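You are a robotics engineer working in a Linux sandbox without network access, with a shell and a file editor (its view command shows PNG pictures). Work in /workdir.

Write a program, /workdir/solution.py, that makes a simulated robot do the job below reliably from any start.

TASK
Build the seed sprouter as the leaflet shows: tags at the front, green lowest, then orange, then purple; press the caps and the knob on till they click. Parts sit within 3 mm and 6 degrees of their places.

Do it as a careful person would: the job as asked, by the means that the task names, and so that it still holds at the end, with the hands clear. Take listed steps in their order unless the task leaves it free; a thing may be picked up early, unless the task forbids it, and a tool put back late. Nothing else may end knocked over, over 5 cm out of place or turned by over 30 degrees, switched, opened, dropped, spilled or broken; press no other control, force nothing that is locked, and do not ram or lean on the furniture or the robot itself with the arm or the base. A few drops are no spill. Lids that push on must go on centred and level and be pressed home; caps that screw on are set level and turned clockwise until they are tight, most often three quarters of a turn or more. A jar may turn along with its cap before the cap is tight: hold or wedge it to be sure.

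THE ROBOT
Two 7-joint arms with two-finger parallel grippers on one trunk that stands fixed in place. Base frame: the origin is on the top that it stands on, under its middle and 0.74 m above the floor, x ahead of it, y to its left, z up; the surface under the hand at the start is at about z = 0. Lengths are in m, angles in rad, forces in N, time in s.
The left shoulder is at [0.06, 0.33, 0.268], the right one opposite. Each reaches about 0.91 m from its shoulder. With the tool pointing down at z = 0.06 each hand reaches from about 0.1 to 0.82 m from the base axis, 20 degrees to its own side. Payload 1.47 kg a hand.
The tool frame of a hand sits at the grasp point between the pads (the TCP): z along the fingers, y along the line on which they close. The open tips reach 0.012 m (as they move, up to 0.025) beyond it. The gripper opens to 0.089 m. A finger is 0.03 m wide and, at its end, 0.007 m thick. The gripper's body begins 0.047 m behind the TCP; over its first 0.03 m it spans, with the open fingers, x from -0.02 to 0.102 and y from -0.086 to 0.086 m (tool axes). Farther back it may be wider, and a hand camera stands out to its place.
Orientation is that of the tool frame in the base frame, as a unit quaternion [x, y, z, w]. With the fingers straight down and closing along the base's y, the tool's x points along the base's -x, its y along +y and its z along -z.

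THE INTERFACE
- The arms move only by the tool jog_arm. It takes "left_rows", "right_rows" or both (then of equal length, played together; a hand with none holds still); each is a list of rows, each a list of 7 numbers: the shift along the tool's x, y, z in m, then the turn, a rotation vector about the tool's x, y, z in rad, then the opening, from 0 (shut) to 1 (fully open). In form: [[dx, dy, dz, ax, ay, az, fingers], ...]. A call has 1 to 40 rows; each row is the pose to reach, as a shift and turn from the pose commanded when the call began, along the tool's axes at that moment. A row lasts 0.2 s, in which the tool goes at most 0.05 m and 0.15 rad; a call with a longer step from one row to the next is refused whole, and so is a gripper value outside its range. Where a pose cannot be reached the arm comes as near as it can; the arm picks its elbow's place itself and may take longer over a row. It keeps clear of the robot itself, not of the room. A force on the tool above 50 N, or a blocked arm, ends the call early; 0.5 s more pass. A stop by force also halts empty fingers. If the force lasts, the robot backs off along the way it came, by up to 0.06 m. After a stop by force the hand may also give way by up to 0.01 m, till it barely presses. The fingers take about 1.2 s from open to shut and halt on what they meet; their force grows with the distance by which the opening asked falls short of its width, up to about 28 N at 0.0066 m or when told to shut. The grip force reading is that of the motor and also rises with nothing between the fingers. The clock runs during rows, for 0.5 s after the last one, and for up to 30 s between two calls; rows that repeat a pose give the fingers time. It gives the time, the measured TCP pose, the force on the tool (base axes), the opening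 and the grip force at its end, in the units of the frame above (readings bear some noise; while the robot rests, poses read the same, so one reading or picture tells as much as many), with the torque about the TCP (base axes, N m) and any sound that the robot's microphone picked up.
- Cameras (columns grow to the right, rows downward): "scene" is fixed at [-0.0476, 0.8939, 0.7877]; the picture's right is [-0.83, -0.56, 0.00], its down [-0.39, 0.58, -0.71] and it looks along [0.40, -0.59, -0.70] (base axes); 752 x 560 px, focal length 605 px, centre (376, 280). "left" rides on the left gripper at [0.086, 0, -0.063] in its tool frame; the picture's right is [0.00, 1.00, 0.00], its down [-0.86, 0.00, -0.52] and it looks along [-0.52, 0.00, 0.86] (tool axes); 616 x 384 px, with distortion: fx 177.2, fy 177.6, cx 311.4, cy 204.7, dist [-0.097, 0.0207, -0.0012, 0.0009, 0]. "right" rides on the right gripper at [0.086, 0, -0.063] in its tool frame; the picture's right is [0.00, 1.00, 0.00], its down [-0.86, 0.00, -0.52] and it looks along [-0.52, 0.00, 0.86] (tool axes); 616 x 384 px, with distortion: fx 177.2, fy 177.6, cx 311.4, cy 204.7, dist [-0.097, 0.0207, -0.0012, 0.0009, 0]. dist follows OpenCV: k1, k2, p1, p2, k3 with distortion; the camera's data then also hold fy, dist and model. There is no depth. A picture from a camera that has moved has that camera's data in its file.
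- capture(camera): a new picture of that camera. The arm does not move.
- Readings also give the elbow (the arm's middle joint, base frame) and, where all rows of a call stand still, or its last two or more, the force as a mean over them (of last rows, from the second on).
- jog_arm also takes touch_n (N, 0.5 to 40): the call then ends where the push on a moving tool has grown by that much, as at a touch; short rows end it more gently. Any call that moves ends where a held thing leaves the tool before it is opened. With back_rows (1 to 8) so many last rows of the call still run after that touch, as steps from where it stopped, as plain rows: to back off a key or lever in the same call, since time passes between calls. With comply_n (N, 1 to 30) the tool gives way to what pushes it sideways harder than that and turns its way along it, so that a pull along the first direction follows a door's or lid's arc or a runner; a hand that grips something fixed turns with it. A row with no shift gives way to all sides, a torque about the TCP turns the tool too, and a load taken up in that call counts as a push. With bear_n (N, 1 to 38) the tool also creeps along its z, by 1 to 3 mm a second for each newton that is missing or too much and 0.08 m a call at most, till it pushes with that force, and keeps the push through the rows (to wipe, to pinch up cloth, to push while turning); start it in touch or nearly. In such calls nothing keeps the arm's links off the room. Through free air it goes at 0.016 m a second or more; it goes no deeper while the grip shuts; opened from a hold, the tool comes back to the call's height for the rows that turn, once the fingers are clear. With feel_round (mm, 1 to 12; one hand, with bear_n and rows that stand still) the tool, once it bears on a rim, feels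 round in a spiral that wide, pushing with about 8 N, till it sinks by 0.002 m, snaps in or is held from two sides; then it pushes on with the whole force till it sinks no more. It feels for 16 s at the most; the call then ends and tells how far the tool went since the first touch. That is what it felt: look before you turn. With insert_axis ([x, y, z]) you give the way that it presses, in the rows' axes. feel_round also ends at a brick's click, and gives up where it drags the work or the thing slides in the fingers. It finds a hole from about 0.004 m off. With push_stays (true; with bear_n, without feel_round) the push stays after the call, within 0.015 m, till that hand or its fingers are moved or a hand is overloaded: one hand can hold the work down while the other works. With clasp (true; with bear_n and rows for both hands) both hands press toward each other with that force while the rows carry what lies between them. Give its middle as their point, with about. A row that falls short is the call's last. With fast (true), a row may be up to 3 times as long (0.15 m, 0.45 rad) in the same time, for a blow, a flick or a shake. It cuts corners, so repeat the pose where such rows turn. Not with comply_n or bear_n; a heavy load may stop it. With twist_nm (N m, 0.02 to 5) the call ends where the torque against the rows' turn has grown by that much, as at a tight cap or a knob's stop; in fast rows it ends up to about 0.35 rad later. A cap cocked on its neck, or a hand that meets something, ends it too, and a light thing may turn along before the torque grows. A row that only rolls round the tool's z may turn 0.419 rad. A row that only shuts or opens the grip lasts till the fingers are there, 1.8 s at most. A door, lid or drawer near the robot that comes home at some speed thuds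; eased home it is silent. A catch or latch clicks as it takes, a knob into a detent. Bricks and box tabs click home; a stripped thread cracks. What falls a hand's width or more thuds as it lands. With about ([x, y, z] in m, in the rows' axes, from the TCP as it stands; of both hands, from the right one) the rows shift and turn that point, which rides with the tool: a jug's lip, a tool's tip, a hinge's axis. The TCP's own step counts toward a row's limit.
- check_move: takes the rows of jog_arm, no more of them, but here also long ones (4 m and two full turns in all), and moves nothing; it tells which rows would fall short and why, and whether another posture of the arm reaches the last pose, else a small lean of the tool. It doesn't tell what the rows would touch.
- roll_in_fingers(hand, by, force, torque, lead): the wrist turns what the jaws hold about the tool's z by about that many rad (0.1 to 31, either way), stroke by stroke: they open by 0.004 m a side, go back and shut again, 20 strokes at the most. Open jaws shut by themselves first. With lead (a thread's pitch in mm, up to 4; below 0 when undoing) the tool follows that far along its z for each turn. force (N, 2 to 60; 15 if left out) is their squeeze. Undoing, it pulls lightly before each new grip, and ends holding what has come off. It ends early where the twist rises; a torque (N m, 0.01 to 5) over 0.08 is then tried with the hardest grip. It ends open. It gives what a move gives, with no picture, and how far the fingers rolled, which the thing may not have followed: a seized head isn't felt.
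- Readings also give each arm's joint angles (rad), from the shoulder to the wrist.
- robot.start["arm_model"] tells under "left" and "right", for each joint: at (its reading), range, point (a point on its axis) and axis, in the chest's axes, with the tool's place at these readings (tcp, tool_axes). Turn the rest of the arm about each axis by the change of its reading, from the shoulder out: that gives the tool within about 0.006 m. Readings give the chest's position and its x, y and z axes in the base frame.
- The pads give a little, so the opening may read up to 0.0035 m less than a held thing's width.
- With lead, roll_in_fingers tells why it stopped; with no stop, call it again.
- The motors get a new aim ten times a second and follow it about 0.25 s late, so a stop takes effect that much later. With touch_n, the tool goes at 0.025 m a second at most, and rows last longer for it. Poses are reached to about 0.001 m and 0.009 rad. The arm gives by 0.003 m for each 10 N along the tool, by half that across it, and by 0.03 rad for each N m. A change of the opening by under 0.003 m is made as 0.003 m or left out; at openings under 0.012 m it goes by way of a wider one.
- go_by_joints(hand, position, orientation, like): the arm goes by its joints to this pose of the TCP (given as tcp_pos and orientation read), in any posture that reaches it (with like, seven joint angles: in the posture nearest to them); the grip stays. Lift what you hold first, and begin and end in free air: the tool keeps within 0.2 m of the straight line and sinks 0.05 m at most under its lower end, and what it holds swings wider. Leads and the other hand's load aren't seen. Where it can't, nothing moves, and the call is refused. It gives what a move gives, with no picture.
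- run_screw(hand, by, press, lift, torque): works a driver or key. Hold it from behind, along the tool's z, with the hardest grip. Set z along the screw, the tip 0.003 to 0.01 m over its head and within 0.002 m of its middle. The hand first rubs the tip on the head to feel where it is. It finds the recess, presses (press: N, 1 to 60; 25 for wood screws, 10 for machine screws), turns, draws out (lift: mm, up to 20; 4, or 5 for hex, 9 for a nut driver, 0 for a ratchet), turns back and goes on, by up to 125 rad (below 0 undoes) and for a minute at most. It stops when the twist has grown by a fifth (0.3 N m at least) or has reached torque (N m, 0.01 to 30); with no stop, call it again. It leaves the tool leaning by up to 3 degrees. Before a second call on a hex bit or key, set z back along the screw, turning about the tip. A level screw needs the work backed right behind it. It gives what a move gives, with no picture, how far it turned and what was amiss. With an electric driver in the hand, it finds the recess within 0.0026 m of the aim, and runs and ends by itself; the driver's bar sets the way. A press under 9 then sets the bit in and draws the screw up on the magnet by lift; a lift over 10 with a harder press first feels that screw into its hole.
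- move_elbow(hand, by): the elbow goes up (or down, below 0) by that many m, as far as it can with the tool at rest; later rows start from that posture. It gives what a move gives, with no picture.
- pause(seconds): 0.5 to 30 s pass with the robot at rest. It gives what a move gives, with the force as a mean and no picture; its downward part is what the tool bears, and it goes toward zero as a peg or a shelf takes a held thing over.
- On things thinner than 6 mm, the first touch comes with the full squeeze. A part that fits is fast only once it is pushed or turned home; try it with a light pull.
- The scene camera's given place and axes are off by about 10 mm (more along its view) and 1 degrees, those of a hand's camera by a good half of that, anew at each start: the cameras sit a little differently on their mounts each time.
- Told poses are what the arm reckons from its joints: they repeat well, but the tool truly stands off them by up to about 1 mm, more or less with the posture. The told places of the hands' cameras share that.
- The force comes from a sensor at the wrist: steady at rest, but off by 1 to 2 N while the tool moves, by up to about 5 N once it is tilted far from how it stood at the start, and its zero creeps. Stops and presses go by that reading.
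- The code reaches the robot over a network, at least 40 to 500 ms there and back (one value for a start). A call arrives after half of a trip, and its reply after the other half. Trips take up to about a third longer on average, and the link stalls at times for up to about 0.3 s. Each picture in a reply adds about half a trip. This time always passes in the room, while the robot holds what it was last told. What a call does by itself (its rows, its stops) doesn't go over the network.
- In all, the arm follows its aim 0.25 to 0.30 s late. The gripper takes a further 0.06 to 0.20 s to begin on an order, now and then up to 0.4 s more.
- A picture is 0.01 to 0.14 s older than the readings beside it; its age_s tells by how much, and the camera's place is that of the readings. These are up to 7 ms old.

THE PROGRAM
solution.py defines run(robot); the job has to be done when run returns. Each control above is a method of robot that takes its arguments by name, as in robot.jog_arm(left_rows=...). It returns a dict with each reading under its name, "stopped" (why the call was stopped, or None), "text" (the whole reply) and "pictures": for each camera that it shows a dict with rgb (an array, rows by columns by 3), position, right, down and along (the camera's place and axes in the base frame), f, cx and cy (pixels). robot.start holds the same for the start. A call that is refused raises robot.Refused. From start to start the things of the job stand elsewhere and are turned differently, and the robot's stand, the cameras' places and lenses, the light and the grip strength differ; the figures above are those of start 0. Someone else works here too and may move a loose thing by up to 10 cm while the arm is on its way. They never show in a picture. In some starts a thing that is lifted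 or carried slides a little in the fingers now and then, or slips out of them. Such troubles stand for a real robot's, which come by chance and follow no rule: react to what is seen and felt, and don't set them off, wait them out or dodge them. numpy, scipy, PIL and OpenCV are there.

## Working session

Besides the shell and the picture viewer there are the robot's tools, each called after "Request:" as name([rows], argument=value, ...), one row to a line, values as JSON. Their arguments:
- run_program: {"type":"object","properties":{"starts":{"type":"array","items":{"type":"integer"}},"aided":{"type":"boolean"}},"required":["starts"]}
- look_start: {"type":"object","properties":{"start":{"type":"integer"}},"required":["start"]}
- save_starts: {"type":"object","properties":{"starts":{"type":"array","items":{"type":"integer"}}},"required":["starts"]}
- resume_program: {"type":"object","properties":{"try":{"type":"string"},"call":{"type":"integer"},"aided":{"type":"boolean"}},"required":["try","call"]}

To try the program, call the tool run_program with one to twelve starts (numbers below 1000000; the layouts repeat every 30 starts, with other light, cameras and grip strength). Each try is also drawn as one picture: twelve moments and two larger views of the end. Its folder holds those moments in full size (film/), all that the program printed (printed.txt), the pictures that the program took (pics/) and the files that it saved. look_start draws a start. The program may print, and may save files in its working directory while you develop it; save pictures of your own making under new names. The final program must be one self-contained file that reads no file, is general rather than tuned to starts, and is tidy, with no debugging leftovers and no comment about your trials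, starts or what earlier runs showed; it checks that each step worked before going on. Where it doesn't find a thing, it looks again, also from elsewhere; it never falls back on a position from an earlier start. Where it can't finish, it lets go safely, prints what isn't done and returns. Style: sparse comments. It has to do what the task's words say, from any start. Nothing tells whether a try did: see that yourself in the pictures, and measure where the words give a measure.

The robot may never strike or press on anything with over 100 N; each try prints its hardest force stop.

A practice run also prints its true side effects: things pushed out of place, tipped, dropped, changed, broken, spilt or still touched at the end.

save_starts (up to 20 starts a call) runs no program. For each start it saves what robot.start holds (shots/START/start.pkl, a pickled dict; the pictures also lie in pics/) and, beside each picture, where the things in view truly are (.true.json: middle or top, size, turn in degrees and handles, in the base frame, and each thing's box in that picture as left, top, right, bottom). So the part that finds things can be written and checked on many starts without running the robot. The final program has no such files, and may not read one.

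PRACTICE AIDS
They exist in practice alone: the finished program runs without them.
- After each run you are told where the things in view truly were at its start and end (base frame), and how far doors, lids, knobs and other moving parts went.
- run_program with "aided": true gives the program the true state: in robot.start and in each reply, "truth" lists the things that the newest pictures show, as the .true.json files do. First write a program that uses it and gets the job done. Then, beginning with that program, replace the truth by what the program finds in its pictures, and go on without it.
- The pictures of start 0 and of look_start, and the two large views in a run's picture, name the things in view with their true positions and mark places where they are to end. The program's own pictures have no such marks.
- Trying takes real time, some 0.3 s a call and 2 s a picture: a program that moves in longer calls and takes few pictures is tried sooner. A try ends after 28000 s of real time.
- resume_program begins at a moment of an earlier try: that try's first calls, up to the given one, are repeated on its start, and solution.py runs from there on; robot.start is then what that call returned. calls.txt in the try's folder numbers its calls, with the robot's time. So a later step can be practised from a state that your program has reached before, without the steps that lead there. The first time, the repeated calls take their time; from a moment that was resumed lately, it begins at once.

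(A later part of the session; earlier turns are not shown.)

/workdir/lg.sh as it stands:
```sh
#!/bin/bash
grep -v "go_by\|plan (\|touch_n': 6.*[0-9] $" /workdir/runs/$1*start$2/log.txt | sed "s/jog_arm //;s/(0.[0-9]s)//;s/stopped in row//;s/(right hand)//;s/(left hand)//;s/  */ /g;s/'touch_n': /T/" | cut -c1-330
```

```bash
cd /workdir && cat src/50_finding.py
```

```text
CAMERA = np.array([0.086, 0, -0.063])
TABLE = (0.52, 0.0), (0.6, 0.95)
OVERVIEWS = [(0.4, 0.48, -65), (0.55, 0.3, 0), (0.24, 0.06, 30), (0.58, 0.06, -160)]
SCAN = [(x, y * way) for x, way in ((0.2, 1), (0.47, -1), (0.75, 1))
        for y in (-0.6, -0.2, 0.2, 0.6)]
KIT = [LEAFLET, BASIN, LID] + [SIEVE] * 3 + [TRAY] * 3 + [RACK, KNOB] + [CAP] * 3


def lying(kind):
    return shift(0, -kind.height / 2, kind.halves[0, 1]) @ turn(-EX * PI / 2)


def reversed_pose(kind, pose):
    return pose @ shift(z=kind.height) @ turn(EY * PI)


def alike(kind, pose):
    folds = min(kind.folds, 12)
    return [pose @ turn(EZ * 2 * PI * k / folds) for k in range(folds)]


def y_down(kind, pose):
    return min(alike(kind, pose), key=lambda T: round(T[2, 1], 2))


def unpacked(kind):
    """A thing as it comes, with all that stands in it."""
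    group = [Thing(kind, lying(kind) if kind is CAP else np.eye(4))]
    if kind is RACK:
        group += [Thing(DIVIDER, shift(0, y * MM, 6 * MM)) for y in SLOTS]
        group += [Thing(tag, shift(-0.087, y * MM, 6 * MM)) for tag, y in zip(TAGS, SLOTS)]
    for thing in group:
        thing.base = group[0]
    return group


def apart(thing, boxes):
    """Whether the cores of a thing's solids lie outside the boxes."""
    return boxes.distance(apply(thing.pose, thing.kind.middles)).min() > 0


def all_turns(T):
    """Downward tool orientations all round, those like T first."""
    return [tool_down(0, 0, 0, yaw_of(T) + k * PI / 4) for k in (0, 1, -1, 2, -2, 3, -3, 4)]


def table_outline(chart, parts):
    """The hull of the wood that surrounds the parts."""
    wood = cv2.erode(np.uint8(chart.layer("wood", 0.0) > 0.8), np.ones((3, 3))) > 0
    used = Boxes(parts).distance(chart.grid.reshape(-1, 3)).reshape(wood.shape) < 0.05
    labels = cv2.connectedComponents(np.uint8(wood | used))[1]
    top = wood & (labels == np.bincount(labels[wood]).argmax())
    return cv2.convexHull(np.float32(chart.grid[top][:, :2]))


class Finder(Room):
    """Keeps the room's things where the hand cameras see them."""

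    def shoot(self, arm, reply=None):
        picture = (reply or self.robot.capture(camera=arm.side))["pictures"][arm.side]
        other = self.other(arm)
        return Shot(picture, arm, np.vstack([arm.forward(arm.q)[1], arm.column,
                                             other.balls(other.q), other.column]))

    @property
    def basin(self):
        return next(t for t in self.things if t.kind is BASIN)

    def group(self, thing):
        return [t for t in self.things if t.base is thing.base]

    def rest(self, group):
        return [t for t in self.things if t not in group] + [POLE]

    def on_table(self, point):
        """How far a point lies inside the table's edge."""
        return cv2.pointPolygonTest(self.table, (float(point[0]), float(point[1])), True)

    def face(self, thing, shots, scene):
        """Turn a square part's front to where it is seen; returns whether that was plain."""
        colour, on, beside, facing = thing.kind.front
        poses, seen = [thing.pose @ turn(EZ * k * PI / 2) for k in range(4)], []
        for T in poses:
            boxes = Boxes(scene + [Thing(thing.kind, T)] * (thing.kind is not SIEVE))
            there, around = (coverage(shots, boxes, colour, apply(T, points), T[:3, :3] @ facing)
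                             for points in (on, beside))
            seen.append(there * (1 - around))
        thing.pose = poses[np.argmax(seen)]
        return max(seen) - sorted(seen)[-2] > 0.4

    def rate(self, group, shots, scene, radii=(6, 3, 2), freedom=ON_TABLE):
        """Fit a group to the shots; 0 unless its edges and colours are there."""
        support = adjust([group], shots, scene, radii, freedom)[0]
        paint = [coverage(shots, Boxes(scene), *entry) for entry in paint_of(group)]
        paint = paint[:1] * 2 if group[0].kind in PLATES else paint
        outlined = support > (0.3 if group[0].kind is CAP and min(paint) > 0.55 else 0.55)
        coloured = sorted(paint)[-2] > (0.25 if support > 0.85 else 0.42)
        return support * np.mean(paint) if outlined and coloured else 0

    def search(self, group, chart, moves, scene):
        """Put a group on the best of these places, if it is seen at any."""
        trials = []
        for T in moves:
            if Boxes(scene).distance(apply(T, [group[0].middle]) * [1, 1, 0])[0] < 3 * MM:
                continue
            for yaw in (0, 30 * DEG, -30 * DEG)[:3 if group[0].kind in (TRAY, CAP) else 1]:
                move = T @ turn_about(group[0].middle, EZ * yaw)
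                trial = [Thing(t.kind, move @ t.pose) for t in group]
                if trial[0].kind.front and len(trial) == 1:
                    adjust([trial], chart.shots, scene, (8, 4))
                    self.face(trial[0], chart.shots, scene)
                trials.append((self.rate(trial, chart.shots, scene), trial))
                if trials[-1][0]:
                    break
        quality, trial = max(trials, key=lambda entry: entry[0], default=(0, []))
        for thing, found in zip(group, trial if quality else []):
            thing.pose = found.pose
        return quality

    def viewpoint(self, arm, point, turns, heights, angles=(9, 20, 32, 45)):
        """The first free tool pose whose camera sees point from that high and that far aside."""
        boxes = self.obstacles()
        for height, angle, T in product(heights, angles, turns):
            sight = CAMERA + height * np.array([-np.tan(angle * DEG), 0, 1])
            T = shift(*(point - apply(T, sight))) @ T
            found = arm.posture(T)
            if (found and found[1] < 2.5
                    and self.clearance(arm, found[0], boxes, load=arm.load) > 0.02
                    and not boxes.hide(apply(T, CAMERA), point[None] + 0.03 * EZ, 0)[0]):
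                return T
        return None

    def overlook(self, x, y):
        """A picture of that part of the table from high above, if an arm gets there."""
        point = np.array([x, y, 0.02])
        for arm in sorted(self.arms, key=lambda arm: norm(arm.shoulder - point)):
            T = self.viewpoint(arm, point, all_turns(arm.pose), [0.37], (15, 28, 40, 50))
            if T is not None:
                with suppress(Blocked):
                    self.travel(arm, T)
                    return self.shoot(arm)
        return None

    def scan(self, hints, ignored=(), supports=()):
        """Charts of the table, at the hinted places first and then all over."""
        places = sorted(SCAN, key=lambda place: norm(place - hints[0])) if hints else SCAN
        for place in [*hints, *places]:
            shot = self.on_table(place) > -0.25 and self.overlook(*place)
            if shot:
                yield Chart([shot], Boxes(self.rest(ignored)), place, [0.33] * 2, 3 * MM, supports)

    def circle(self, arm, point, yaw, heights):
        """Close pictures of a point from those of its four sides that the arm gets to."""
        sides = [tool_down(0, 0, 0, yaw + k * PI / 2) for k in range(4)]
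        outward = np.cross(point - arm.shoulder, EZ)
        views = [self.viewpoint(arm, point, [T, turn(0.5 * outward) @ T], heights, (33, 24))
                 for T in sides]
        shots = []
        for T in sorted([T for T in views if T is not None],
                        key=lambda T: -arm.posture(T)[0][6] * np.sign(arm.q[6])):
            with suppress(Blocked):
                self.travel(arm, T)
                shots.append(self.shoot(arm))
        return shots

    def all_round(self, kind, middle):
        """Close pictures of a part from the handier arm and, if those are few, from the other."""
        near, shots = 0.2 if kind in LARGE else 0.16, []
        for arm in sorted(self.arms, key=lambda arm: abs(norm(arm.shoulder - middle) - 0.48)):
            if len(shots) < 2:
                arm.opening = FULL_OPENING
                shots += self.circle(arm, middle, 0, (near, near + 0.05, near + 0.1))
        return shots

    def settle(self, kind, guess, shots, scene):
        """Fits of a part near guess, lying level or leaning on something, each with its merit."""
        middle, boxes = Thing(kind, guess).middle, Boxes(scene)
        leans = product((0.3, 0.6, 0.95), yaw_of(guess) + np.arange(8) * PI / 4)
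        for tilt, way in [(None, 0), (0, 0), *leans]:
            T = turn_about(middle, (tilt or 0) * about_z(way)[:, 0]) @ guess
            sunk = apply(guess, kind.corners)[:, 2].min() - apply(T, kind.corners)[:, 2].min()
            trial = Thing(kind, raised(T, sunk), fallen=True)
            freedom = ON_TABLE if tilt is None else ANY_WAY
            adjust([[trial]], shots, scene, (14, 9, 6, 4)[kind not in LARGE:], freedom)
            if kind.front:
                self.face(trial, shots, scene)
            merit = self.rate([trial], shots, scene, (3, 2, 2), freedom)
            points = apply(trial.pose, kind.points)
            slot = 4 * MM * (kind in PLATES and upright(trial.pose))
            if tilt is None:
                possible = apart(trial, boxes) or gap(guess, trial.pose)[0] < 3 * MM
                yield 1.12 * merit * possible, trial
            elif min(boxes.distance(points).min() + slot, points[:, 2].min()) > -4.5 * MM:
                yield merit * apart(trial, boxes), trial

    def likely_poses(self, thing, chart, count):
        """Where a chart suggests that a single part lies, the likeliest first."""
        kind, scene, found = thing.kind, self.rest([thing]), []
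        attitudes = [np.eye(4)] if kind in LARGE else [np.eye(4), lying(kind)]
        shapes = [Thing(kind, T, fallen=True) for T in attitudes]
        poses = [T @ shape.pose for shape in shapes for T in chart.peaks([shape], count)]
        twins = [t.middle for t in scene if t.kind is kind]
        poses = [T for T in poses if all(norm(Thing(kind, T).middle - m) > 0.012 for m in twins)]
        for T in thing.guesses + poses:
            trial = Thing(kind, T, fallen=True)
            looks = np.prod([coverage(chart.shots, Boxes(scene), *p) for p in paint_of([trial])])
            found.append((looks * adjust([[trial]], chart.shots, scene, (4, 2, 2))[0], T))
        found.sort(key=lambda entry: -entry[0])
        self.note("looks", *[(round(float(v), 2), (Thing(kind, T).middle / MM).round().tolist()) for v, T in found[:3]])
        return [T for looks, T in found
                if looks > (0.06 if self.on_table(T[:2, 3]) > -0.03 else 0.4)][:3]

    def examine(self, thing, guess, supports):
        """Check from several sides whether and how a part lies at about that pose."""
        kind, scene, middle = thing.kind, self.rest([thing]), Thing(thing.kind, guess).middle
        shots = self.all_round(kind, middle)
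        if not shots:
            return False
        boxes = Boxes(scene)
        chart = Chart(shots, boxes, middle, [kind.radius + 0.04] * 2, 1.5 * MM, supports)
        poses = [guess, *self.likely_poses(thing, chart, 1)[:2]]
        poses += [T for T in thing.guesses if gap(T, guess)[0] < 0.04]
        if kind in LARGE:
            lifted = (raised(guess, z) for z in np.arange(0.02, 0.2, 5 * MM))
            poses += [T for T in lifted if boxes.distance(apply(T, kind.points)).min() > 0][:1]
        merit, trial = max((fit for T in poses for fit in self.settle(kind, T, shots, scene)),
                           key=lambda fit: fit[0])
        self.note("EXAMINE", len(shots), merit)
        if merit:
            thing.pose = y_down(kind, trial.pose)
        return merit > 0

    def find_part(self, thing):
        """Search for a single part, which may have toppled or come to lie on something."""
        supports = [t for t in self.things if thing.kind not in LARGE and t.kind is not LEAFLET]
        self.note("FELL", thing.pose[:3, 3] / MM)
        thing.fallen, thing.astray, thing.checked = True, True, False
        thing.pose, seen = shift(*thing.middle[:2]), []
        for chart in self.scan([thing.middle[:2]], [thing], supports):
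            for pose in self.likely_poses(thing, chart, 8):
                middle = Thing(thing.kind, pose).middle
                if all(norm(middle - point) > 0.02 for point in seen):
                    seen.append(middle)
                    if self.examine(thing, pose, supports):
                        thing.astray = False
                        return
        raise Lost("the %s is nowhere to be seen" % thing.kind.name)

    def find_again(self, thing):
        """Search the table for a thing, together with what it stands in."""
        if thing.base.kind not in (BASIN, RACK):
            return self.find_part(thing)
        group, shown = self.group(thing), self.shown_by(thing)
        trial = [Thing(t.kind, t.pose) for t in shown]
        for chart in self.scan([thing.middle[:2]], group):
            if self.search(trial, chart, chart.peaks(trial, 6), self.rest(group)):
                return move_group(group, trial[0].pose @ inv(shown[0].pose))
        raise Lost("the %s is nowhere to be seen" % thing.base.kind.name)

    def enter(self, group, chart, moves):
        found = self.search(group, chart, moves, self.rest(group))
        if found:
            self.things += group
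        return found

    def overview(self):
        shots = [self.shoot(arm, self.robot.start) for arm in self.arms]
        for arm in self.arms:
            arm.move(raised(arm.aim, max(0.34 - arm.aim[2, 3], 0)))
        for arm in self.arms:
            views = [tool_down(x, y * arm.outward, 0.33, side * DEG * arm.outward)
                     for x, y, side in OVERVIEWS]
            for T in sorted(views, key=lambda T: -arm.posture(T)[0][6] * np.sign(arm.q[6])):
                self.travel(arm, T)
                shots.append(self.shoot(arm))
        return shots

    def take_stock(self, shots):
        """Enter what the overview shows; returns the groups it misses and places to try."""
        chart = Chart(shots, Boxes([POLE]), *TABLE, 5 * MM)
        plain = [Thing(kind, T) for kind in (BASIN, LID, SIEVE)
                 for T in chart.peaks(unpacked(kind), KIT.count(kind))]
        adjust([[t] for t in plain], shots, plain + [POLE], (8, 6, 4, 3, 2, 2), arms=self.arms)
        missing, hints = [], []
        for kind in dict.fromkeys(KIT):
            if kind in (LEAFLET, BASIN, RACK):
                chart = Chart(shots, self.obstacles(), *TABLE, (8 if kind is LEAFLET else 4) * MM)
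            moves = chart.peaks(unpacked(kind), 2 * KIT.count(kind) + 2)
            groups = [unpacked(kind) for _ in range(KIT.count(kind))]
            groups = [g for g in groups if not self.enter(g, chart, moves)]
            boxes = self.obstacles()
            places = [T[:2, 3] for T in moves if boxes.distance(T[None, :3, 3])[0] > 0.01]
            missing, hints = missing + groups, hints + places[:2 * len(groups)]
        return missing, hints

    def study_basin(self, shots):
        """Look at the basin from all sides, for its label and the cameras' exact mounts."""
        basin = self.basin
        close = [shot for arm in self.arms
                 for shot in self.circle(arm, basin.middle, yaw_of(basin.pose), (0.19, 0.24, 0.3))]
        plain = [[t] for t in self.things if t.kind in (BASIN, LID, SIEVE)]
        adjust(plain, shots + close, self.rest([]), (6, 3, 2, 2), arms=self.arms)
        self.face(basin, shots + close, self.rest([basin]))

    def survey(self):
        shots = self.overview()
        missing, hints = self.take_stock(shots)
        self.table = table_outline(Chart(shots, self.obstacles(), *TABLE, 0.01),
                                   [t for t in self.things if t.kind is not LEAFLET])
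        for chart in self.scan(hints) if missing else ():
            missing = [g for g in missing if not self.enter(g, chart, chart.peaks(g, 6))]
            if not missing:
                break
        if missing:
            raise Trouble("not found: " + ", ".join(g[0].kind.name for g in missing))
        self.study_basin(shots)

    def shown_by(self, thing):
        """The members by which a thing's group is recognised."""
        group = self.group(thing)
        return [t for t in group if t.kind in (BASIN, TRAY, LID)][::-1] or group

    def refine(self, thing, shot):
        """Correct a thing's group by a close picture; False if it is not seen where expected."""
        group, shown = self.group(thing), self.shown_by(thing)
        trial = [Thing(t.kind, t.pose) for t in shown]
        freedom = [AT_REST if thing.kind is BASIN else ON_TABLE]
        if thing.kind in PLATES and upright(thing.pose):
            freedom = EDGE_ON, flat(*thing.middle, yaw_of(thing.pose))
        support = adjust([trial], [shot], self.rest(group), (5, 3, 2, 2), *freedom)[0]
        self.note("refine", thing.kind.name, support, untwist(inv(shown[0].pose) @ trial[0].pose)[[0, 1, 5]] / MM)
        if (support < (0.3 if thing.kind is CAP else 0.5)
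                or norm(trial[0].middle - shown[0].middle) > 5 * MM):
            return False
        move_group(group, trial[0].pose @ inv(shown[0].pose))
        return True

    def measure(self, thing, shot):
        """Fit a thing's group to a picture; False if it is not seen near its place."""
        group, shown, fits = self.group(thing), self.shown_by(thing), []
        on_edge = thing.fallen and thing.kind in PLATES and upright(thing.pose)
        for way in (0 * EX, EX, -EX, EY, -EY):
            trial = [Thing(t.kind, shift(*way * 0.01) @ t.pose, t.fallen) for t in shown]
            fits.append((self.rate(trial, [shot], self.rest(group), (7, 4, 2, 2),
                                   AT_REST if on_edge else ON_TABLE), trial[0].pose))
            if fits[-1][0] > 0.75 or len(group) > 1:
                break
        merit, pose = max(fits, key=lambda fit: fit[0])
        if merit:
            move_group(group, pose @ inv(shown[0].pose))
        return merit > 0

    def locate(self, arm, thing, turns, angles=(9, 20, 32, 45), near=None):
        """Measure a thing from close above, searching for it if it is no longer there."""
        thing = thing if thing.base.kind is RACK else self.shown_by(thing)[0]
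        arm.opening = arm.opening if arm.held else FULL_OPENING
        near = near or (0.2 if thing.kind.radius > 0.03 else 0.15)
        heights = near, near + 0.02, near + 0.05, near + 0.12
        for look, yaw in enumerate((0, 0, 0, 0, PI, PI / 2, PI)):
            T = self.viewpoint(arm, thing.middle, [turn(EZ * yaw) @ T for T in turns], heights,
                               angles[look % 2:])
            if T is None:
                T = self.viewpoint(arm, thing.middle, all_turns(turns[0])[look:], heights)
            if T is None:
                raise Blocked("no view of the " + thing.kind.name)
            self.travel(arm, T)
            shot = self.shoot(arm)
            if self.measure(thing, shot):
                return shot
            if look % 2:
                self.find_again(thing)
        raise Trouble("the %s cannot be made out" % thing.kind.name)
```

```bash
cd /workdir && cat src/60_planning.py
```

```text
def both_ways(*spots):
    return [(x, y, yaw + half) for x, y, yaw in spots for half in (0, 180)]


Grip = namedtuple("Grip", "width slack depth spots")
Plan = namedtuple("Plan", "cost arm hold width goal")
NO_PLAN = Plan(np.inf, None, None, None, None)
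ALL_ROUND = [(0, 0, yaw) for yaw in range(0, 360, 30)]
GRIPS = {TRAY: Grip(3, 19, 22, both_ways((0, 56.5, 0), (56.5, 0, 90), (-56.5, 0, 90))),
         SIEVE: Grip(3, 19, 18, both_ways((0, 0, 90), (0, -24, 90), (0, 24, 90))),
         DIVIDER: Grip(3, 13, 13.5, [(20, 0, 0), (-20, 0, 180)]),
         LID: Grip(10, 18, 13, ALL_ROUND),
         KNOB: Grip(24, 14, 17, ALL_ROUND),
         CAP: Grip(14.6, 11, 14, ALL_ROUND),
         **{tag: Grip(3, 13, 14, both_ways((0, 0, 0))) for tag in TAGS}}
TILTS = np.radians([0, 20, -20, 35, -35, 42, -42, 52, -52])
RELEASE = 7 * MM
HANDOVER = 28 * MM
MEETING = shift(0.36, 0, 0.22)
DEAD_END = 12


def upright(pose):
    return pose[2, 2] > 0.6


def pinch(frame, tilt):
    """Tool pose with the fingertips at a frame's origin; a tilted finger uses its lower corner."""
    return frame @ DOWN @ turn(EY * tilt) @ shift(6.6 * MM * np.sign(tilt), 0, -TIP)


def grasps(kind, pose):
    """Tool poses that take a part, each with the width between the fingers and a price."""
    grip = GRIPS[kind]
    if upright(pose):
        for tilt, (x, y, yaw) in product(TILTS[:7 if kind in ROUND else 5], grip.spots):
            z = kind.height - (grip.depth - 7.3 * abs(np.sin(tilt))) * MM
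            price = 4 * abs(tilt) + (0.5 + 2 * abs(tilt)) * (kind is SIEVE and y != 0)
            yield pinch(pose @ flat(x * MM, y * MM, z, yaw * DEG), tilt), grip.width * MM, price
        return
    half_width, half_depth, half_height = kind.halves[0]
    # This slanted grasp serves a part both lying and standing.
    frame = flat(0, 15 * MM - half_height, max(half_depth, 6.4 * MM), -PI / 2)
    slanted = inv(lying(kind)) @ pinch(frame, 58 * DEG)
    on_its_head = upright(reversed_pose(kind, pose))
    if 2 * half_width < FULL_OPENING:
        for T in alike(kind, reversed_pose(kind, pose)) if on_its_head else [pose]:
            yield T @ slanted, 2 * half_width, 0
    if on_its_head:
        return
    aside = HANDOVER if kind is DIVIDER else min(half_width + 1.7 * MM, 15 * MM)
    variants = [(tilt, 0) for tilt in TILTS] + [(0, aside), (0, -aside)]
    offsets = [(0, 0), (4 * MM, 0), (-4 * MM, 0)] + [(0, 0.17), (0, -0.17)] * (kind in ROUND)
    for (y, skew), (tilt, x), quarter in product(offsets, variants, range(4)):
        width = 2 * (half_width if quarter % 2 else half_height) + 8 * MM * abs(skew)
        z = max(half_depth - 5 * MM, 0.7 * MM) + 6.8 * MM * abs(np.sin(tilt))
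        frame = pose @ inv(lying(kind)) @ flat(0, 0, z, quarter * PI / 2 + skew) @ shift(x, y)
        price = 2 * abs(tilt) + 200 * abs(y) + 8 * abs(skew)
        if kind in ROUND:
            price += 60 * abs(x) + 1 - quarter % 2
        if width < FULL_OPENING:
            yield pinch(frame, tilt), width, price


class Planner(Finder):
    """Chooses the arm, the grasp and, where one grasp will not do, a place to set a part down."""

    def effort(self, arm, T, opening, boxes):
        """The price of working at a tool pose and of rising from it."""
        if T[2, 2] > -0.45:
            return np.inf
        found = []
        for P in (raised(T, rise) for rise in (0, 0.03, 0.06)):
            found.append(arm.posture(P))
            if not found[-1] or self.clearance(arm, found[-1][0], boxes, P, opening) < 0.3 * MM:
                return np.inf
        postures, costs = zip(*found)
        hand, links = arm.hand(T, FULL_OPENING), arm.forward(postures[0])[1][3:]
        room = (boxes.distance(links[:, :3]) - links[:, 3]).min()
        gaps = (ball_gap(hand, arm.column),
                ball_gap(np.vstack([hand, arm.balls(postures[-1])]), self.other(arm).stand))
        crowding = sum(max(0.1 - g, 0) + 20 * max(0.03 - g, 0) for g in gaps)
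        crossing = max(-T[1, 3] * arm.outward, 0)
        return max(costs) + 8 * crowding + 1.5 * crossing + 50 * max(0.035 - room, 0)

    def opening(self, arm, T, kind, width):
        return width + GRIPS[kind].slack * MM if self.escape(arm, T) is None else FULL_OPENING

    def takes(self, thing, pose, extra=(), enough=np.inf):
        """Ways to take the thing at pose, cheapest first."""
        boxes = self.obstacles(thing)
        points = apply(pose, thing.kind.points)
        touching = [t for t in self.things if Boxes([t]).distance(points).min() < 4 * MM]
        around = self.obstacles(*self.group(thing), *touching, extra=extra)
        found = []
        for (T, width, price), arm in product(grasps(thing.kind, pose), self.arms):
            opening = self.opening(arm, T, thing.kind, width)
            hand = arm.hand(T, opening)
            room = (around.distance(hand[:, :3]) - hand[:, 3]).min()
            if room > 4 * MM and len(found) < enough:
                cost = price + 50 * max(0.02 - room, 0) + self.effort(arm, T, opening, boxes)
                beside = (boxes.distance(hand[:, :3] + 5 * MM * EZ) - hand[:, 3]).min()
                cost += 400 * max(5 * MM - beside, 0)
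                cost += sum(0.3 + (gap(T, tried)[1] < 0.4) for a, tried in thing.failed if a is arm)
                if cost < np.inf:
                    found.append(Plan(cost, arm, inv(T) @ pose, width, None))
        return sorted(found, key=lambda plan: plan.cost)

    def direct(self, thing, takes, goals):
        boxes, best = self.obstacles(thing), NO_PLAN
        for take, goal in product(takes, goals):
            if take.cost < best.cost - 0.1:
                tool = goal @ inv(take.hold)
                cost = take.cost + self.effort(take.arm, tool, take.width + RELEASE, boxes)
                if cost < best.cost:
                    best = take._replace(cost=cost, goal=goal)
        return best

    def free_spots(self, thing):
        """Empty places on the table, those that are roomy and handy for both arms first."""
        spots = dots(range(200, 701, 25), range(-600, 601, 25), [0])
        edge = np.array([self.on_table(spot) for spot in spots])
        reach = np.array([norm((spots - arm.shoulder)[:, :2], axis=1) for arm in self.arms])
        room = np.min([self.obstacles(thing).distance(spots), edge - 0.04], 0) - thing.kind.radius
        room = np.minimum(room, reach.min(0) - 0.21)
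        merit = room.clip(max=0.08) - 0.1 * reach.max(0) - 0.2 * (reach.min(0) - 0.5).clip(0)
        chosen = []
        for k in np.argsort(-merit):
            if room[k] > 0.015 and all(norm(spots[k] - spot) > 0.07 for spot in chosen):
                chosen.append(spots[k])
        return chosen[:16]

    def detour(self, thing, takes, attitude, goals):
        """A plan to set the thing down in that attitude, where it can be taken on to goals.

        Without goals, it is to be stood up on the same spot afterwards.
        """
        best, grown = NO_PLAN, [Thing(SPROUTER, self.basin.pose)]
        for rank, spot in enumerate(self.free_spots(thing)):
            poses = [flat(*spot, k * PI / 6) @ attitude for k in range(12)]
            for pose in poses[:1] if thing.kind in ROUND and upright(attitude) else poses:
                first = self.direct(thing, takes[:8], alike(thing.kind, pose))
                if first.cost < best.cost:
                    second = self.direct(thing, self.takes(thing, pose, grown, 12),
                                         goals or alike(thing.kind, shift(*spot)))
                    cost = first.cost + min(second.cost, DEAD_END)
                    best = first._replace(cost=cost) if cost < best.cost else best
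            if takes and best.cost < takes[0].cost + 0.8 + 0.2 * rank:
                break
        return best

    def meeting(self, thing, takes):
        """A plan to hold a lying plate out by one end, its top toward the other hand."""
        plans = [self.direct(thing, [take],
                             alike(thing.kind, MEETING @ turn(EX * take.arm.outward * PI / 4)))
                 for take in takes if abs(take.hold[0, 3]) > 0.9 * HANDOVER]
        return min(plans, key=lambda plan: plan.cost, default=NO_PLAN)

    def dragging(self, thing):
        """A plan to slide a lying part under the shut fingertips to where it can be taken."""
        boxes, points = self.obstacles(thing), apply(thing.pose, thing.kind.points)
        top = thing.middle + thing.kind.halves[0, 1] * EZ
        least = min(boxes.distance(points).min(), 0) - MM
        ways = [about_z(k * PI / 6)[0] * length for k in range(12) for length in (0.025, 0.05)]
        ways.sort(key=lambda v: 0.3 * norm(v) - boxes.distance(points + v).clip(0, 0.04).mean())
        for way in ways:
            goal = shift(*way) @ thing.pose
            if (all(boxes.distance(points + way * k / 5).min() > least for k in range(6))
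                    and self.on_table(top + way) > 0.02 and self.takes(thing, goal, enough=1)):
                break
        else:
            return NO_PLAN
        best = NO_PLAN
        for tilt, yaw, arm in product(TILTS, np.arange(12) * PI / 6, self.arms):
            corner = shift(*6.8 * MM * np.sign(tilt) * np.array([np.cos(tilt), 0, np.sin(tilt)]))
            T = pinch(flat(*top, yaw_of(thing.pose) + yaw) @ corner, tilt)
            cost = 4 * abs(tilt) + sum(self.effort(arm, P, 0, boxes) for P in (T, shift(*way) @ T))
            if cost < best.cost:
                best = Plan(cost, arm, inv(T) @ thing.pose, 0, goal)
        return best

    def plan(self, thing, seat, aside=False):
        """The next transfer of a thing toward its seat, and whether it ends there."""
        kind, takes, goals = thing.kind, self.takes(thing, thing.pose), alike(thing.kind, seat)
        if upright(thing.pose):
            leans = thing.pose[2, 2] < 0.9999
            plan = NO_PLAN if aside or leans else self.direct(thing, takes, goals)
            if plan.cost < np.inf:
                return plan, True
            plan = self.detour(thing, takes, np.eye(4), goals)
        else:
            if kind is DIVIDER:
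                plan = self.meeting(thing, takes)
            else:
                slanted = [take for take in takes if take.hold[2, 2] < -0.8]
                plan = self.detour(thing, slanted, np.eye(4), goals)
            if plan.cost > 3:
                turned = self.detour(thing, takes, lying(kind), None)
                plan = turned if turned.cost < plan.cost - 1.5 else plan
            if plan.cost == np.inf:
                plan = self.dragging(thing)
        if plan.cost == np.inf:
            raise Blocked("no way to take the " + kind.name)
        return plan, False
```

```bash
cd /workdir && cat src/70_task.py
```

```text
FIRST_FLOOR = 0.039
STOREY = 0.035
IN_HAND = np.array([4 * MM, 0.5 * MM, 4 * MM, 0.005, 0.02, 0.005])
IN_PLANE = np.array([1, 0, 1, 0, 1, 0])
LOOSE = np.array([5 * MM, 5 * MM, 5 * MM, 0.05, 0.05, 0.05])
# How far above its seat, in mm, a part may stop and still have entered it.
ENTERED = {TRAY: 2.5, SIEVE: 2.5, CAP: 10, DIVIDER: 6, LID: 2.5, KNOB: 8, **dict.fromkeys(TAGS, 5)}


def steps():
    """Each part and its seat in the basin's frame, in the leaflet's order."""
    for level, tag in enumerate(TAGS):
        floor = FIRST_FLOOR + level * STOREY
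        yield TRAY, shift(z=floor)
        yield SIEVE, shift(z=floor + 0.004)
        yield CAP, shift(0.026, 0.026, floor + 0.005)
        yield tag, shift(0, -0.0782, floor + 0.012)
        yield DIVIDER, shift(z=floor + 0.010)
    yield LID, shift(z=floor + STOREY)
    yield KNOB, shift(z=floor + STOREY + 0.011)


class Builder(Planner):
    def find_mouth(self, thing, shot):
        """Turn a round part end for end if the end that faces the camera belies its pose."""
        kind = thing.kind
        z = min((0, kind.height), key=lambda z: norm(apply(thing.pose, z * EZ) - shot.eye))
        rings = [apply(thing.pose, circles([r], z / MM)) for r in (1.5, 750 * kind.halves[0, 0])]
        centre, rim = sample(shot.image, shot.project(rings))[..., 0]
        self.note("mouth", centre.mean() / np.median(rim), z == 0, norm(thing.middle - shot.eye))
        dark = 0.57 if kind is CAP and abs(thing.pose[2, 2]) < 0.9 else 0.75
        if (centre.mean() < dark * np.median(rim)) != (z == 0):
            thing.pose = reversed_pose(kind, thing.pose)
        thing.checked = norm(thing.middle - shot.eye) < 0.2

    def find_top(self, thing, shot):
        """Turn a lying plate so that its lettering or notch is where the picture has it."""
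        kind = thing.kind
        thing.pose = min((thing.pose, reversed_pose(kind, thing.pose)), key=lambda T: np.mean(
            sample(shot.image, shot.project(apply(T, kind.blank)[None])) @ kind.bodies[0][1]))

    def look_into(self, thing):
        """Look at one end of a lying round part from low down."""
        arm = min(self.arms, key=lambda arm: abs(norm(arm.shoulder - thing.middle) - 0.48)
                  + 0.3 * sum(a is arm for a, _ in thing.failed))
        axis = np.arctan2(thing.pose[1, 2], thing.pose[0, 2])
        turns = [tool_down(0, 0, 0, axis + end) @ turn(-EY * tilt * DEG)
                 for tilt in (25, 12, 0) for end in (0, PI)]
        thing.checked = True
        self.find_mouth(thing, self.locate(arm, thing, turns, (38, 48, 28), 0.112))

    def inspect(self, arm, thing, tool):
        level = tool_down(0, 0, 0, yaw_of(tool))
        if thing.kind in PLATES and upright(thing.pose):
            sides = [level @ turn(EZ * a) for a in (-PI / 2, PI / 2)]
            shot = self.locate(arm, thing, sides, (25, 38), 0.17)
        else:
            shot = self.locate(arm, thing, [level, tool] if upright(thing.pose) else [level])
        if thing.kind in PLATES and thing.pose[2, 2] < 0.99:
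            self.find_top(thing, shot)
        if thing.kind.front and not self.face(thing, [shot], self.rest([thing])):
            self.face(thing, [shot] + self.all_round(thing.kind, thing.middle), self.rest([thing]))
        if thing.kind in ROUND and abs(thing.pose[2, 2]) > 0.9:
            self.find_mouth(thing, shot)

    def check_hold(self, arm, shot):
        """Correct the hold if the picture shows that a large part has slid in the fingers."""
        first, frame = arm.pose @ arm.first_hold, arm.pose @ shift(z=0.018)
        trials = [Thing(arm.held.kind, raised(first, -z * MM)) for z in (0, 5, 10, 15)]
        support = [adjust([[t]], [shot], [], (5, 3, 2), IN_HAND, frame)[0] for t in trials]
        best = np.argmax([s - 10 * abs(first - t.pose)[2, 3] for s, t in zip(support, trials)])
        slide = untwist(inv(frame) @ trials[best].pose @ inv(first) @ frame)
        self.note("hold", support[best], slide[[0, 2, 4]] / MM)
        if support[best] > 0.6:
            arm.held.pose = frame @ twist(slide * IN_PLANE) @ inv(frame) @ first
            arm.hold = inv(arm.pose) @ arm.held.pose

    def close_on(self, arm, thing, width):
        arm.grip(0)
        if not max(width - 3.5 * MM, 1.5 * MM) < arm.width < width + 1.5 * MM:
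            thing.fallen = True
            raise Trouble("the fingers missed the " + thing.kind.name)

    def take(self, thing, plan):
        arm, hold, tool = plan.arm, plan.hold, thing.pose @ inv(plan.hold)
        arm.opening = self.opening(arm, tool, thing.kind, plan.width)
        self.travel(arm, backed(tool, 0.045), [tool])
        if not self.refine(thing, self.shoot(arm)):
            raise Trouble("the %s is not where it was" % thing.kind.name)
        tool = thing.pose @ inv(hold)
        arm.move(backed(tool, 0.042))
        if arm.feel(tool, 6, 4 * MM)["stopped"] and gap(arm.pose, tool)[0] > 3 * MM:
            raise Trouble("the fingers met something above the " + thing.kind.name)
        if thing.kind in PLATES and not upright(thing.pose):
            arm.feel(backed(tool, -4 * MM), 2, 0.5 * MM)
        self.close_on(arm, thing, plan.width)
        arm.hold = arm.first_hold = twist(untwist(inv(arm.pose) @ tool) * IN_PLANE) @ hold
        arm.held = thing.base = thing
        thing.guesses = [thing.pose]
        if self.escape(arm, tool) is not None:
            tool = self.escape(arm, tool) @ tool
        arm.move(raised(tool, 0.008), step=0.003)
        arm.move(raised(tool, 0.06), step=0.015)

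    def drag(self, thing, plan):
        arm, tool = plan.arm, thing.pose @ inv(plan.hold)
        arm.grip(0)
        self.travel(arm, raised(tool, 0.03), [tool])
        arm.feel(raised(tool, -5 * MM), 2, MM)
        pressed, thing.astray = raised(arm.aim, -1.2 * MM), True
        arm.move(pressed, shift(*(plan.goal - thing.pose)[:2, 3]) @ pressed, step=3 * MM)
        self.note("DRAGGED", arm.force, (pressed - tool)[2, 3] / MM)
        thing.pose = plan.goal
        arm.move(raised(arm.aim, 0.05), step=0.015)

    def let_go(self, arm):
        arm.held = None
        arm.grip(min(arm.width + RELEASE, FULL_OPENING))
        arm.move(backed(arm.aim, 0.02), backed(arm.aim, 0.07), step=0.015)

    def set_down(self, arm, goal):
        thing, tool = arm.held, goal @ inv(arm.hold)
        self.travel(arm, raised(tool, 0.045), [tool])
        arm.move(raised(tool, 0.025))
        arm.feel(raised(tool, -8 * MM), 5 if thing.kind is DIVIDER else 2, 1.5 * MM)
        self.note("down", (arm.pose - tool)[2, 3] / MM)
        thing.pose = y_down(thing.kind, goal)
        self.let_go(arm)

    def hand_over(self, arm, goal):
        """Hold a plate out by its edges, for the other hand to take by its faces."""
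        thing, other, tool = arm.held, self.other(arm), goal @ inv(arm.hold)
        x, grip = -np.sign(inv(arm.hold)[0, 3]) * HANDOVER, GRIPS[thing.kind]
        other.opening = (grip.width + grip.slack) * MM
        z = thing.kind.height - grip.depth * MM
        catch = min((pinch(goal @ flat(x, 0, z, yaw), 0) for yaw in (0, PI)),
                    key=lambda T: self.effort(other, T, other.opening, self.obstacles()))
        self.travel(arm, backed(tool, 0.12))
        self.travel(other, backed(catch, 0.12))
        arm.move(tool, step=0.02)
        other.move(backed(catch, 0.03), step=0.02)
        other.feel(catch, 4, 3 * MM)
        self.close_on(other, thing, grip.width * MM)
        other.held = thing
        other.hold = other.first_hold = inv(catch) @ goal
        self.let_go(arm)
        other.move(backed(catch, 0.07), step=0.02)

    def line_up(self, arm, seat):
        """Hover over the seat until a picture confirms the hold and the sprouter's place."""
        basin = self.basin
        rise = max(t.pose[2, 3] + t.kind.height for t in self.group(basin)) + 0.02 - seat[2, 3]
        for _ in range(4):
            before = basin.pose @ seat @ inv(arm.hold)
            self.travel(arm, raised(before, rise), [before])
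            if arm.width < (GRIPS[arm.held.kind].width - 2.5) * MM:
                raise Trouble("the %s has shifted in the fingers" % arm.held.kind.name)
            shot = self.shoot(arm)
            if arm.held.kind in LARGE:
                self.check_hold(arm, shot)
            if not self.refine(basin, shot):
                self.locate(arm, basin, [before])
                continue
            tool = basin.pose @ seat @ inv(arm.hold)
            if np.dot(gap(before, tool), (1, 0.1)) < 5 * MM:
                arm.move(raised(tool, rise - 6 * MM))
                return tool
        raise Trouble("the %s cannot be lined up" % arm.held.kind.name)

    def lower(self, arm, tool, tries):
        """Let the part down; while it stands on a rim, try the likeliest spot not yet tried."""
        kind = arm.held.kind
        spots = np.stack(np.meshgrid(*[np.linspace(-4, 4, 41)] * 2), -1)
        along, across = (spots @ tool[:2, :2]).transpose(2, 0, 1)
        odds = (1 + (along / 2.4) ** 2 + (across / 1.8) ** 2) ** -2.5
        T, clear = tool, (8 if kind in LARGE else 13) * MM
        for _ in range(tries):
            arm.feel(raised(T, -8 * MM), 8 if kind in ROUND else 3.5, 1.5 * MM)
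            *tried, short = (arm.pose - tool)[:3, 3] / MM
            self.note("short", short, np.array(tried), (T - tool)[:2, 3] / MM)
            if short < -6:
                raise Trouble("the %s meets no seat" % kind.name)
            if short < ENTERED[kind] or arm.clicked:
                return True
            for spot in (tried, (T - tool)[:2, 3] / MM):
                odds *= 1 - 0.8 * np.exp(-(norm(spots - spot, axis=2) / 0.75) ** 4)
            T = shift(*spots.reshape(-1, 2)[cv2.blur(odds, (5, 5)).argmax()] * MM) @ tool
            arm.move(raised(arm.aim, clear), raised(T, short * MM + clear), step=0.008)
        return False

    def push_home(self, arm, thing):
        """Press on a part with the shut fingers; returns how far above its seat it then stands."""
        top = raised(thing.pose @ inv(arm.first_hold), GRIPS[thing.kind].depth * MM)
        arm.grip(0)
        arm.move(raised(top, 0.02))
        arm.feel(raised(top, -0.012), 4, 1.5 * MM)
        self.note("TAP", (arm.pose - top)[2, 3] / MM)
        if thing.kind in ROUND:
            arm.press(42, 4 * MM)
        high = arm.pose[2, 3] - top[2, 3]
        arm.move(raised(arm.aim, 0.06), step=0.015)
        return high

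    def looks_seated(self, arm, thing):
        shot, seat = self.shoot(arm), inv(self.basin.pose) @ thing.pose
        self.refine(self.basin, shot)
        thing.pose = self.basin.pose @ seat
        trial = Thing(thing.kind, thing.pose)
        support = adjust([[trial]], [shot], self.rest([thing]), (5, 3, 2, 2), LOOSE)[0]
        self.note("confirm", support, untwist(inv(thing.pose) @ trial.pose) / MM)
        return support > 0.6 and gap(thing.pose, trial.pose)[0] < 3 * MM

    def insert(self, arm, seat):
        thing, arm.clicked = arm.held, False
        for tries in (6, 14):
            tool, pose = self.line_up(arm, seat), self.basin.pose @ seat
            thing.guesses = [pose, raised(pose, 8 * MM)]
            if self.lower(arm, tool, tries):
                break
        else:
            raise Trouble("the %s does not go in" % thing.kind.name)
        if thing.kind in ROUND:
            arm.press(36, 3 * MM)
        high = (arm.pose @ arm.first_hold - pose)[2, 3]
        thing.pose = pose
        with suppress(Blocked):
            self.let_go(arm)
        if not (arm.clicked if thing.kind in ROUND
                else abs(high) < 2 * MM and self.looks_seated(arm, thing)):
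            thing.astray = True
            if not (-5 * MM < self.push_home(arm, thing) < 2.5 * MM or arm.clicked):
                raise Trouble("the %s did not go home" % thing.kind.name)
            if thing.kind in ROUND and not arm.clicked:
                print("The %s is pressed down, but no click was heard." % thing.kind.name)
        thing.base, thing.astray = self.basin, False
        self.things.sort(key=lambda t: t is thing)

    def transfer(self, thing, seat, aside):
        """Carry a thing one stage on its way to its seat."""
        if thing.astray:
            self.find_part(thing)
        if thing.kind in ROUND and not (upright(thing.pose) or thing.checked or thing.failed):
            self.look_into(thing)
        plan, last = self.plan(thing, self.basin.pose @ seat, aside)
        self.note("plan", thing.kind.name, plan.arm.side, plan.cost, last, plan.goal[:3, 3])
        before, tool = thing.pose, thing.pose @ inv(plan.hold)
        thing.failed.append((plan.arm, tool))
        self.inspect(plan.arm, thing, tool)
        if thing.kind in ROUND and thing.pose[2, 2] * before[2, 2] > 0.9:
            thing.pose = thing.pose @ turn(EZ * yaw_of(inv(thing.pose) @ before))
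        distance, angle = gap(before, thing.pose)
        self.note("seen", distance / MM, angle)
        if distance > 6 * MM or angle > 0.15:
            thing.failed.pop()
            return
        if not plan.width:
            return self.drag(thing, plan)
        self.take(thing, plan)
        if last:
            self.insert(plan.arm, inv(self.basin.pose) @ plan.goal)
        elif gap(plan.goal, MEETING)[0] < MM:
            self.hand_over(plan.arm, plan.goal)
        else:
            self.set_down(plan.arm, plan.goal)
        thing.failed = []

    def unload(self, arm, seat):
        """Set the held part down on a free spot."""
        thing, takes = arm.held, [Plan(0, arm, arm.hold, arm.width, None)]
        plan = self.detour(thing, takes, np.eye(4), alike(thing.kind, self.basin.pose @ seat))
        if plan.goal is None:
            plan = self.detour(thing, takes, lying(thing.kind), None)
        if plan.goal is None:
            raise Blocked("no place to set the %s down" % thing.kind.name)
        self.set_down(arm, plan.goal)

    def clear_hands(self, seat):
        """Put down what is still held, if need be right where it is, and draw back."""
        for arm in self.arms:
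            if arm.held:
                with suppress(Trouble):
                    arm.move(raised(arm.aim, 0.04), step=0.01)
                    self.unload(arm, seat)
            if arm.held:
                arm.held.astray = True
                with suppress(Trouble):
                    arm.feel(raised(arm.aim, -arm.aim[2, 3]), 2, 3 * MM)
            if arm.held or self.clearance(arm, arm.q, self.obstacles()) < 0.01:
                with suppress(Trouble):
                    self.let_go(arm)

    def attempt(self, thing, seat, aside=False):
        """Try a transfer, ending with empty hands; True once the thing is in its seat."""
        try:
            self.transfer(thing, seat, aside)
        except Lost:
            raise
        except Trouble:
            self.note("TROUBLE", __import__("sys").exc_info()[1])
            thing.astray |= thing.fallen and len(thing.failed) % 3 == 2
        finally:
            self.clear_hands(seat)
        return thing.base is self.basin

    def lay_out(self):
        """Stand the caps up, and get them and the knob out of the growing sprouter's way."""
        grown, seats = [Thing(SPROUTER, self.basin.pose)], dict(steps())
        for thing in [t for t in self.things if t.kind in ROUND]:
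            for _ in range(8):
                takes = self.takes(thing, thing.pose, grown, 12) if upright(thing.pose) else []
                if takes and takes[0].cost < 1.3 and not thing.astray and thing.pose[2, 3] < MM:
                    break
                self.attempt(thing, seats[thing.kind], aside=True)

    def fetch(self, kind, seat):
        loose = [t for t in self.things if t.kind is kind and t.base is not self.basin]
        loose.sort(key=lambda t: norm(t.middle - self.basin.middle) - upright(t.pose))
        if not any(self.attempt(thing, seat) for thing in (3 * loose)[:3] for _ in range(10)):
            raise Trouble("the %s could not be brought to its seat" % kind.name)

    def park(self):
        for arm in sorted(self.arms, key=lambda arm: -arm.pose[1, 3] * arm.outward):
            with suppress(Trouble):
                self.travel(arm, tool_down(0.38, 0.45 * arm.outward, 0.34, 0))

    def build(self):
        todo = list(steps())
        try:
            self.survey()
            self.lay_out()
            while todo:
                self.fetch(*todo[0])
                del todo[0]
            print("The sprouter is built.")
        except Exception as trouble:
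            self.note("STOPPED", trouble if isinstance(trouble, Trouble) else __import__("traceback").format_exc())
            print("Stopped: %s. Not done: %s." % (trouble, ", ".join(k.name for k, _ in todo)))
        self.park()


def run(robot):
    Builder(robot).build()
```

```bash
cd /workdir && cat s.sh rg.sh; ls runs | tail -15; grep -n -E "FELL|DRAG|seen|TROUBLE|plan .*tag" runs/032_start43/printed.txt | grep -n -i -A3 -B3 "3.14" | head -80
```

```text
#!/bin/bash
grep -l leant runs/$1*/log.txt; python3 sm.py $1 | sed -E 's/\[#[0-9]+ TAP [-0-9.]+\]//g;s/<[0-9]+N>//g;s/ cap\*[LR]( |$)/ /g;s/ cap\*[LR]( |$)/ /g;:a;s/ (tra|sie|gre|ora|pur|div|lid|cap|kno)[LR](:[234])?( |$)/ /;ta' | cut -c1-1500
#!/bin/bash
echo "== $2"; ./lg.sh $1 $2 | awk -F'[# ]' -v a=$3 -v b=$4 '$2>=a && $2<=b' | grep -v "${5:-TOUCH}" | sed -E 's/^#[0-9]+ t[0-9]+ short ([-0-9.]+) (\[[^]]*\]).*/S\1\2/;s/^#[0-9]+ t[0-9]+ press (.*)/SP\1/;s/ t[0-9]+ / /;s/\.0([],])/\1/g' | cut -c1-190 | awk '/^S/{printf "%s ",$0;next}{print}'
029_start51
030_start51
031_start51
032_start39
032_start40
032_start41
032_start42
032_start43
032_start44
032_start45
032_start46
032_start47
032_start48
032_start81
032_start89
```

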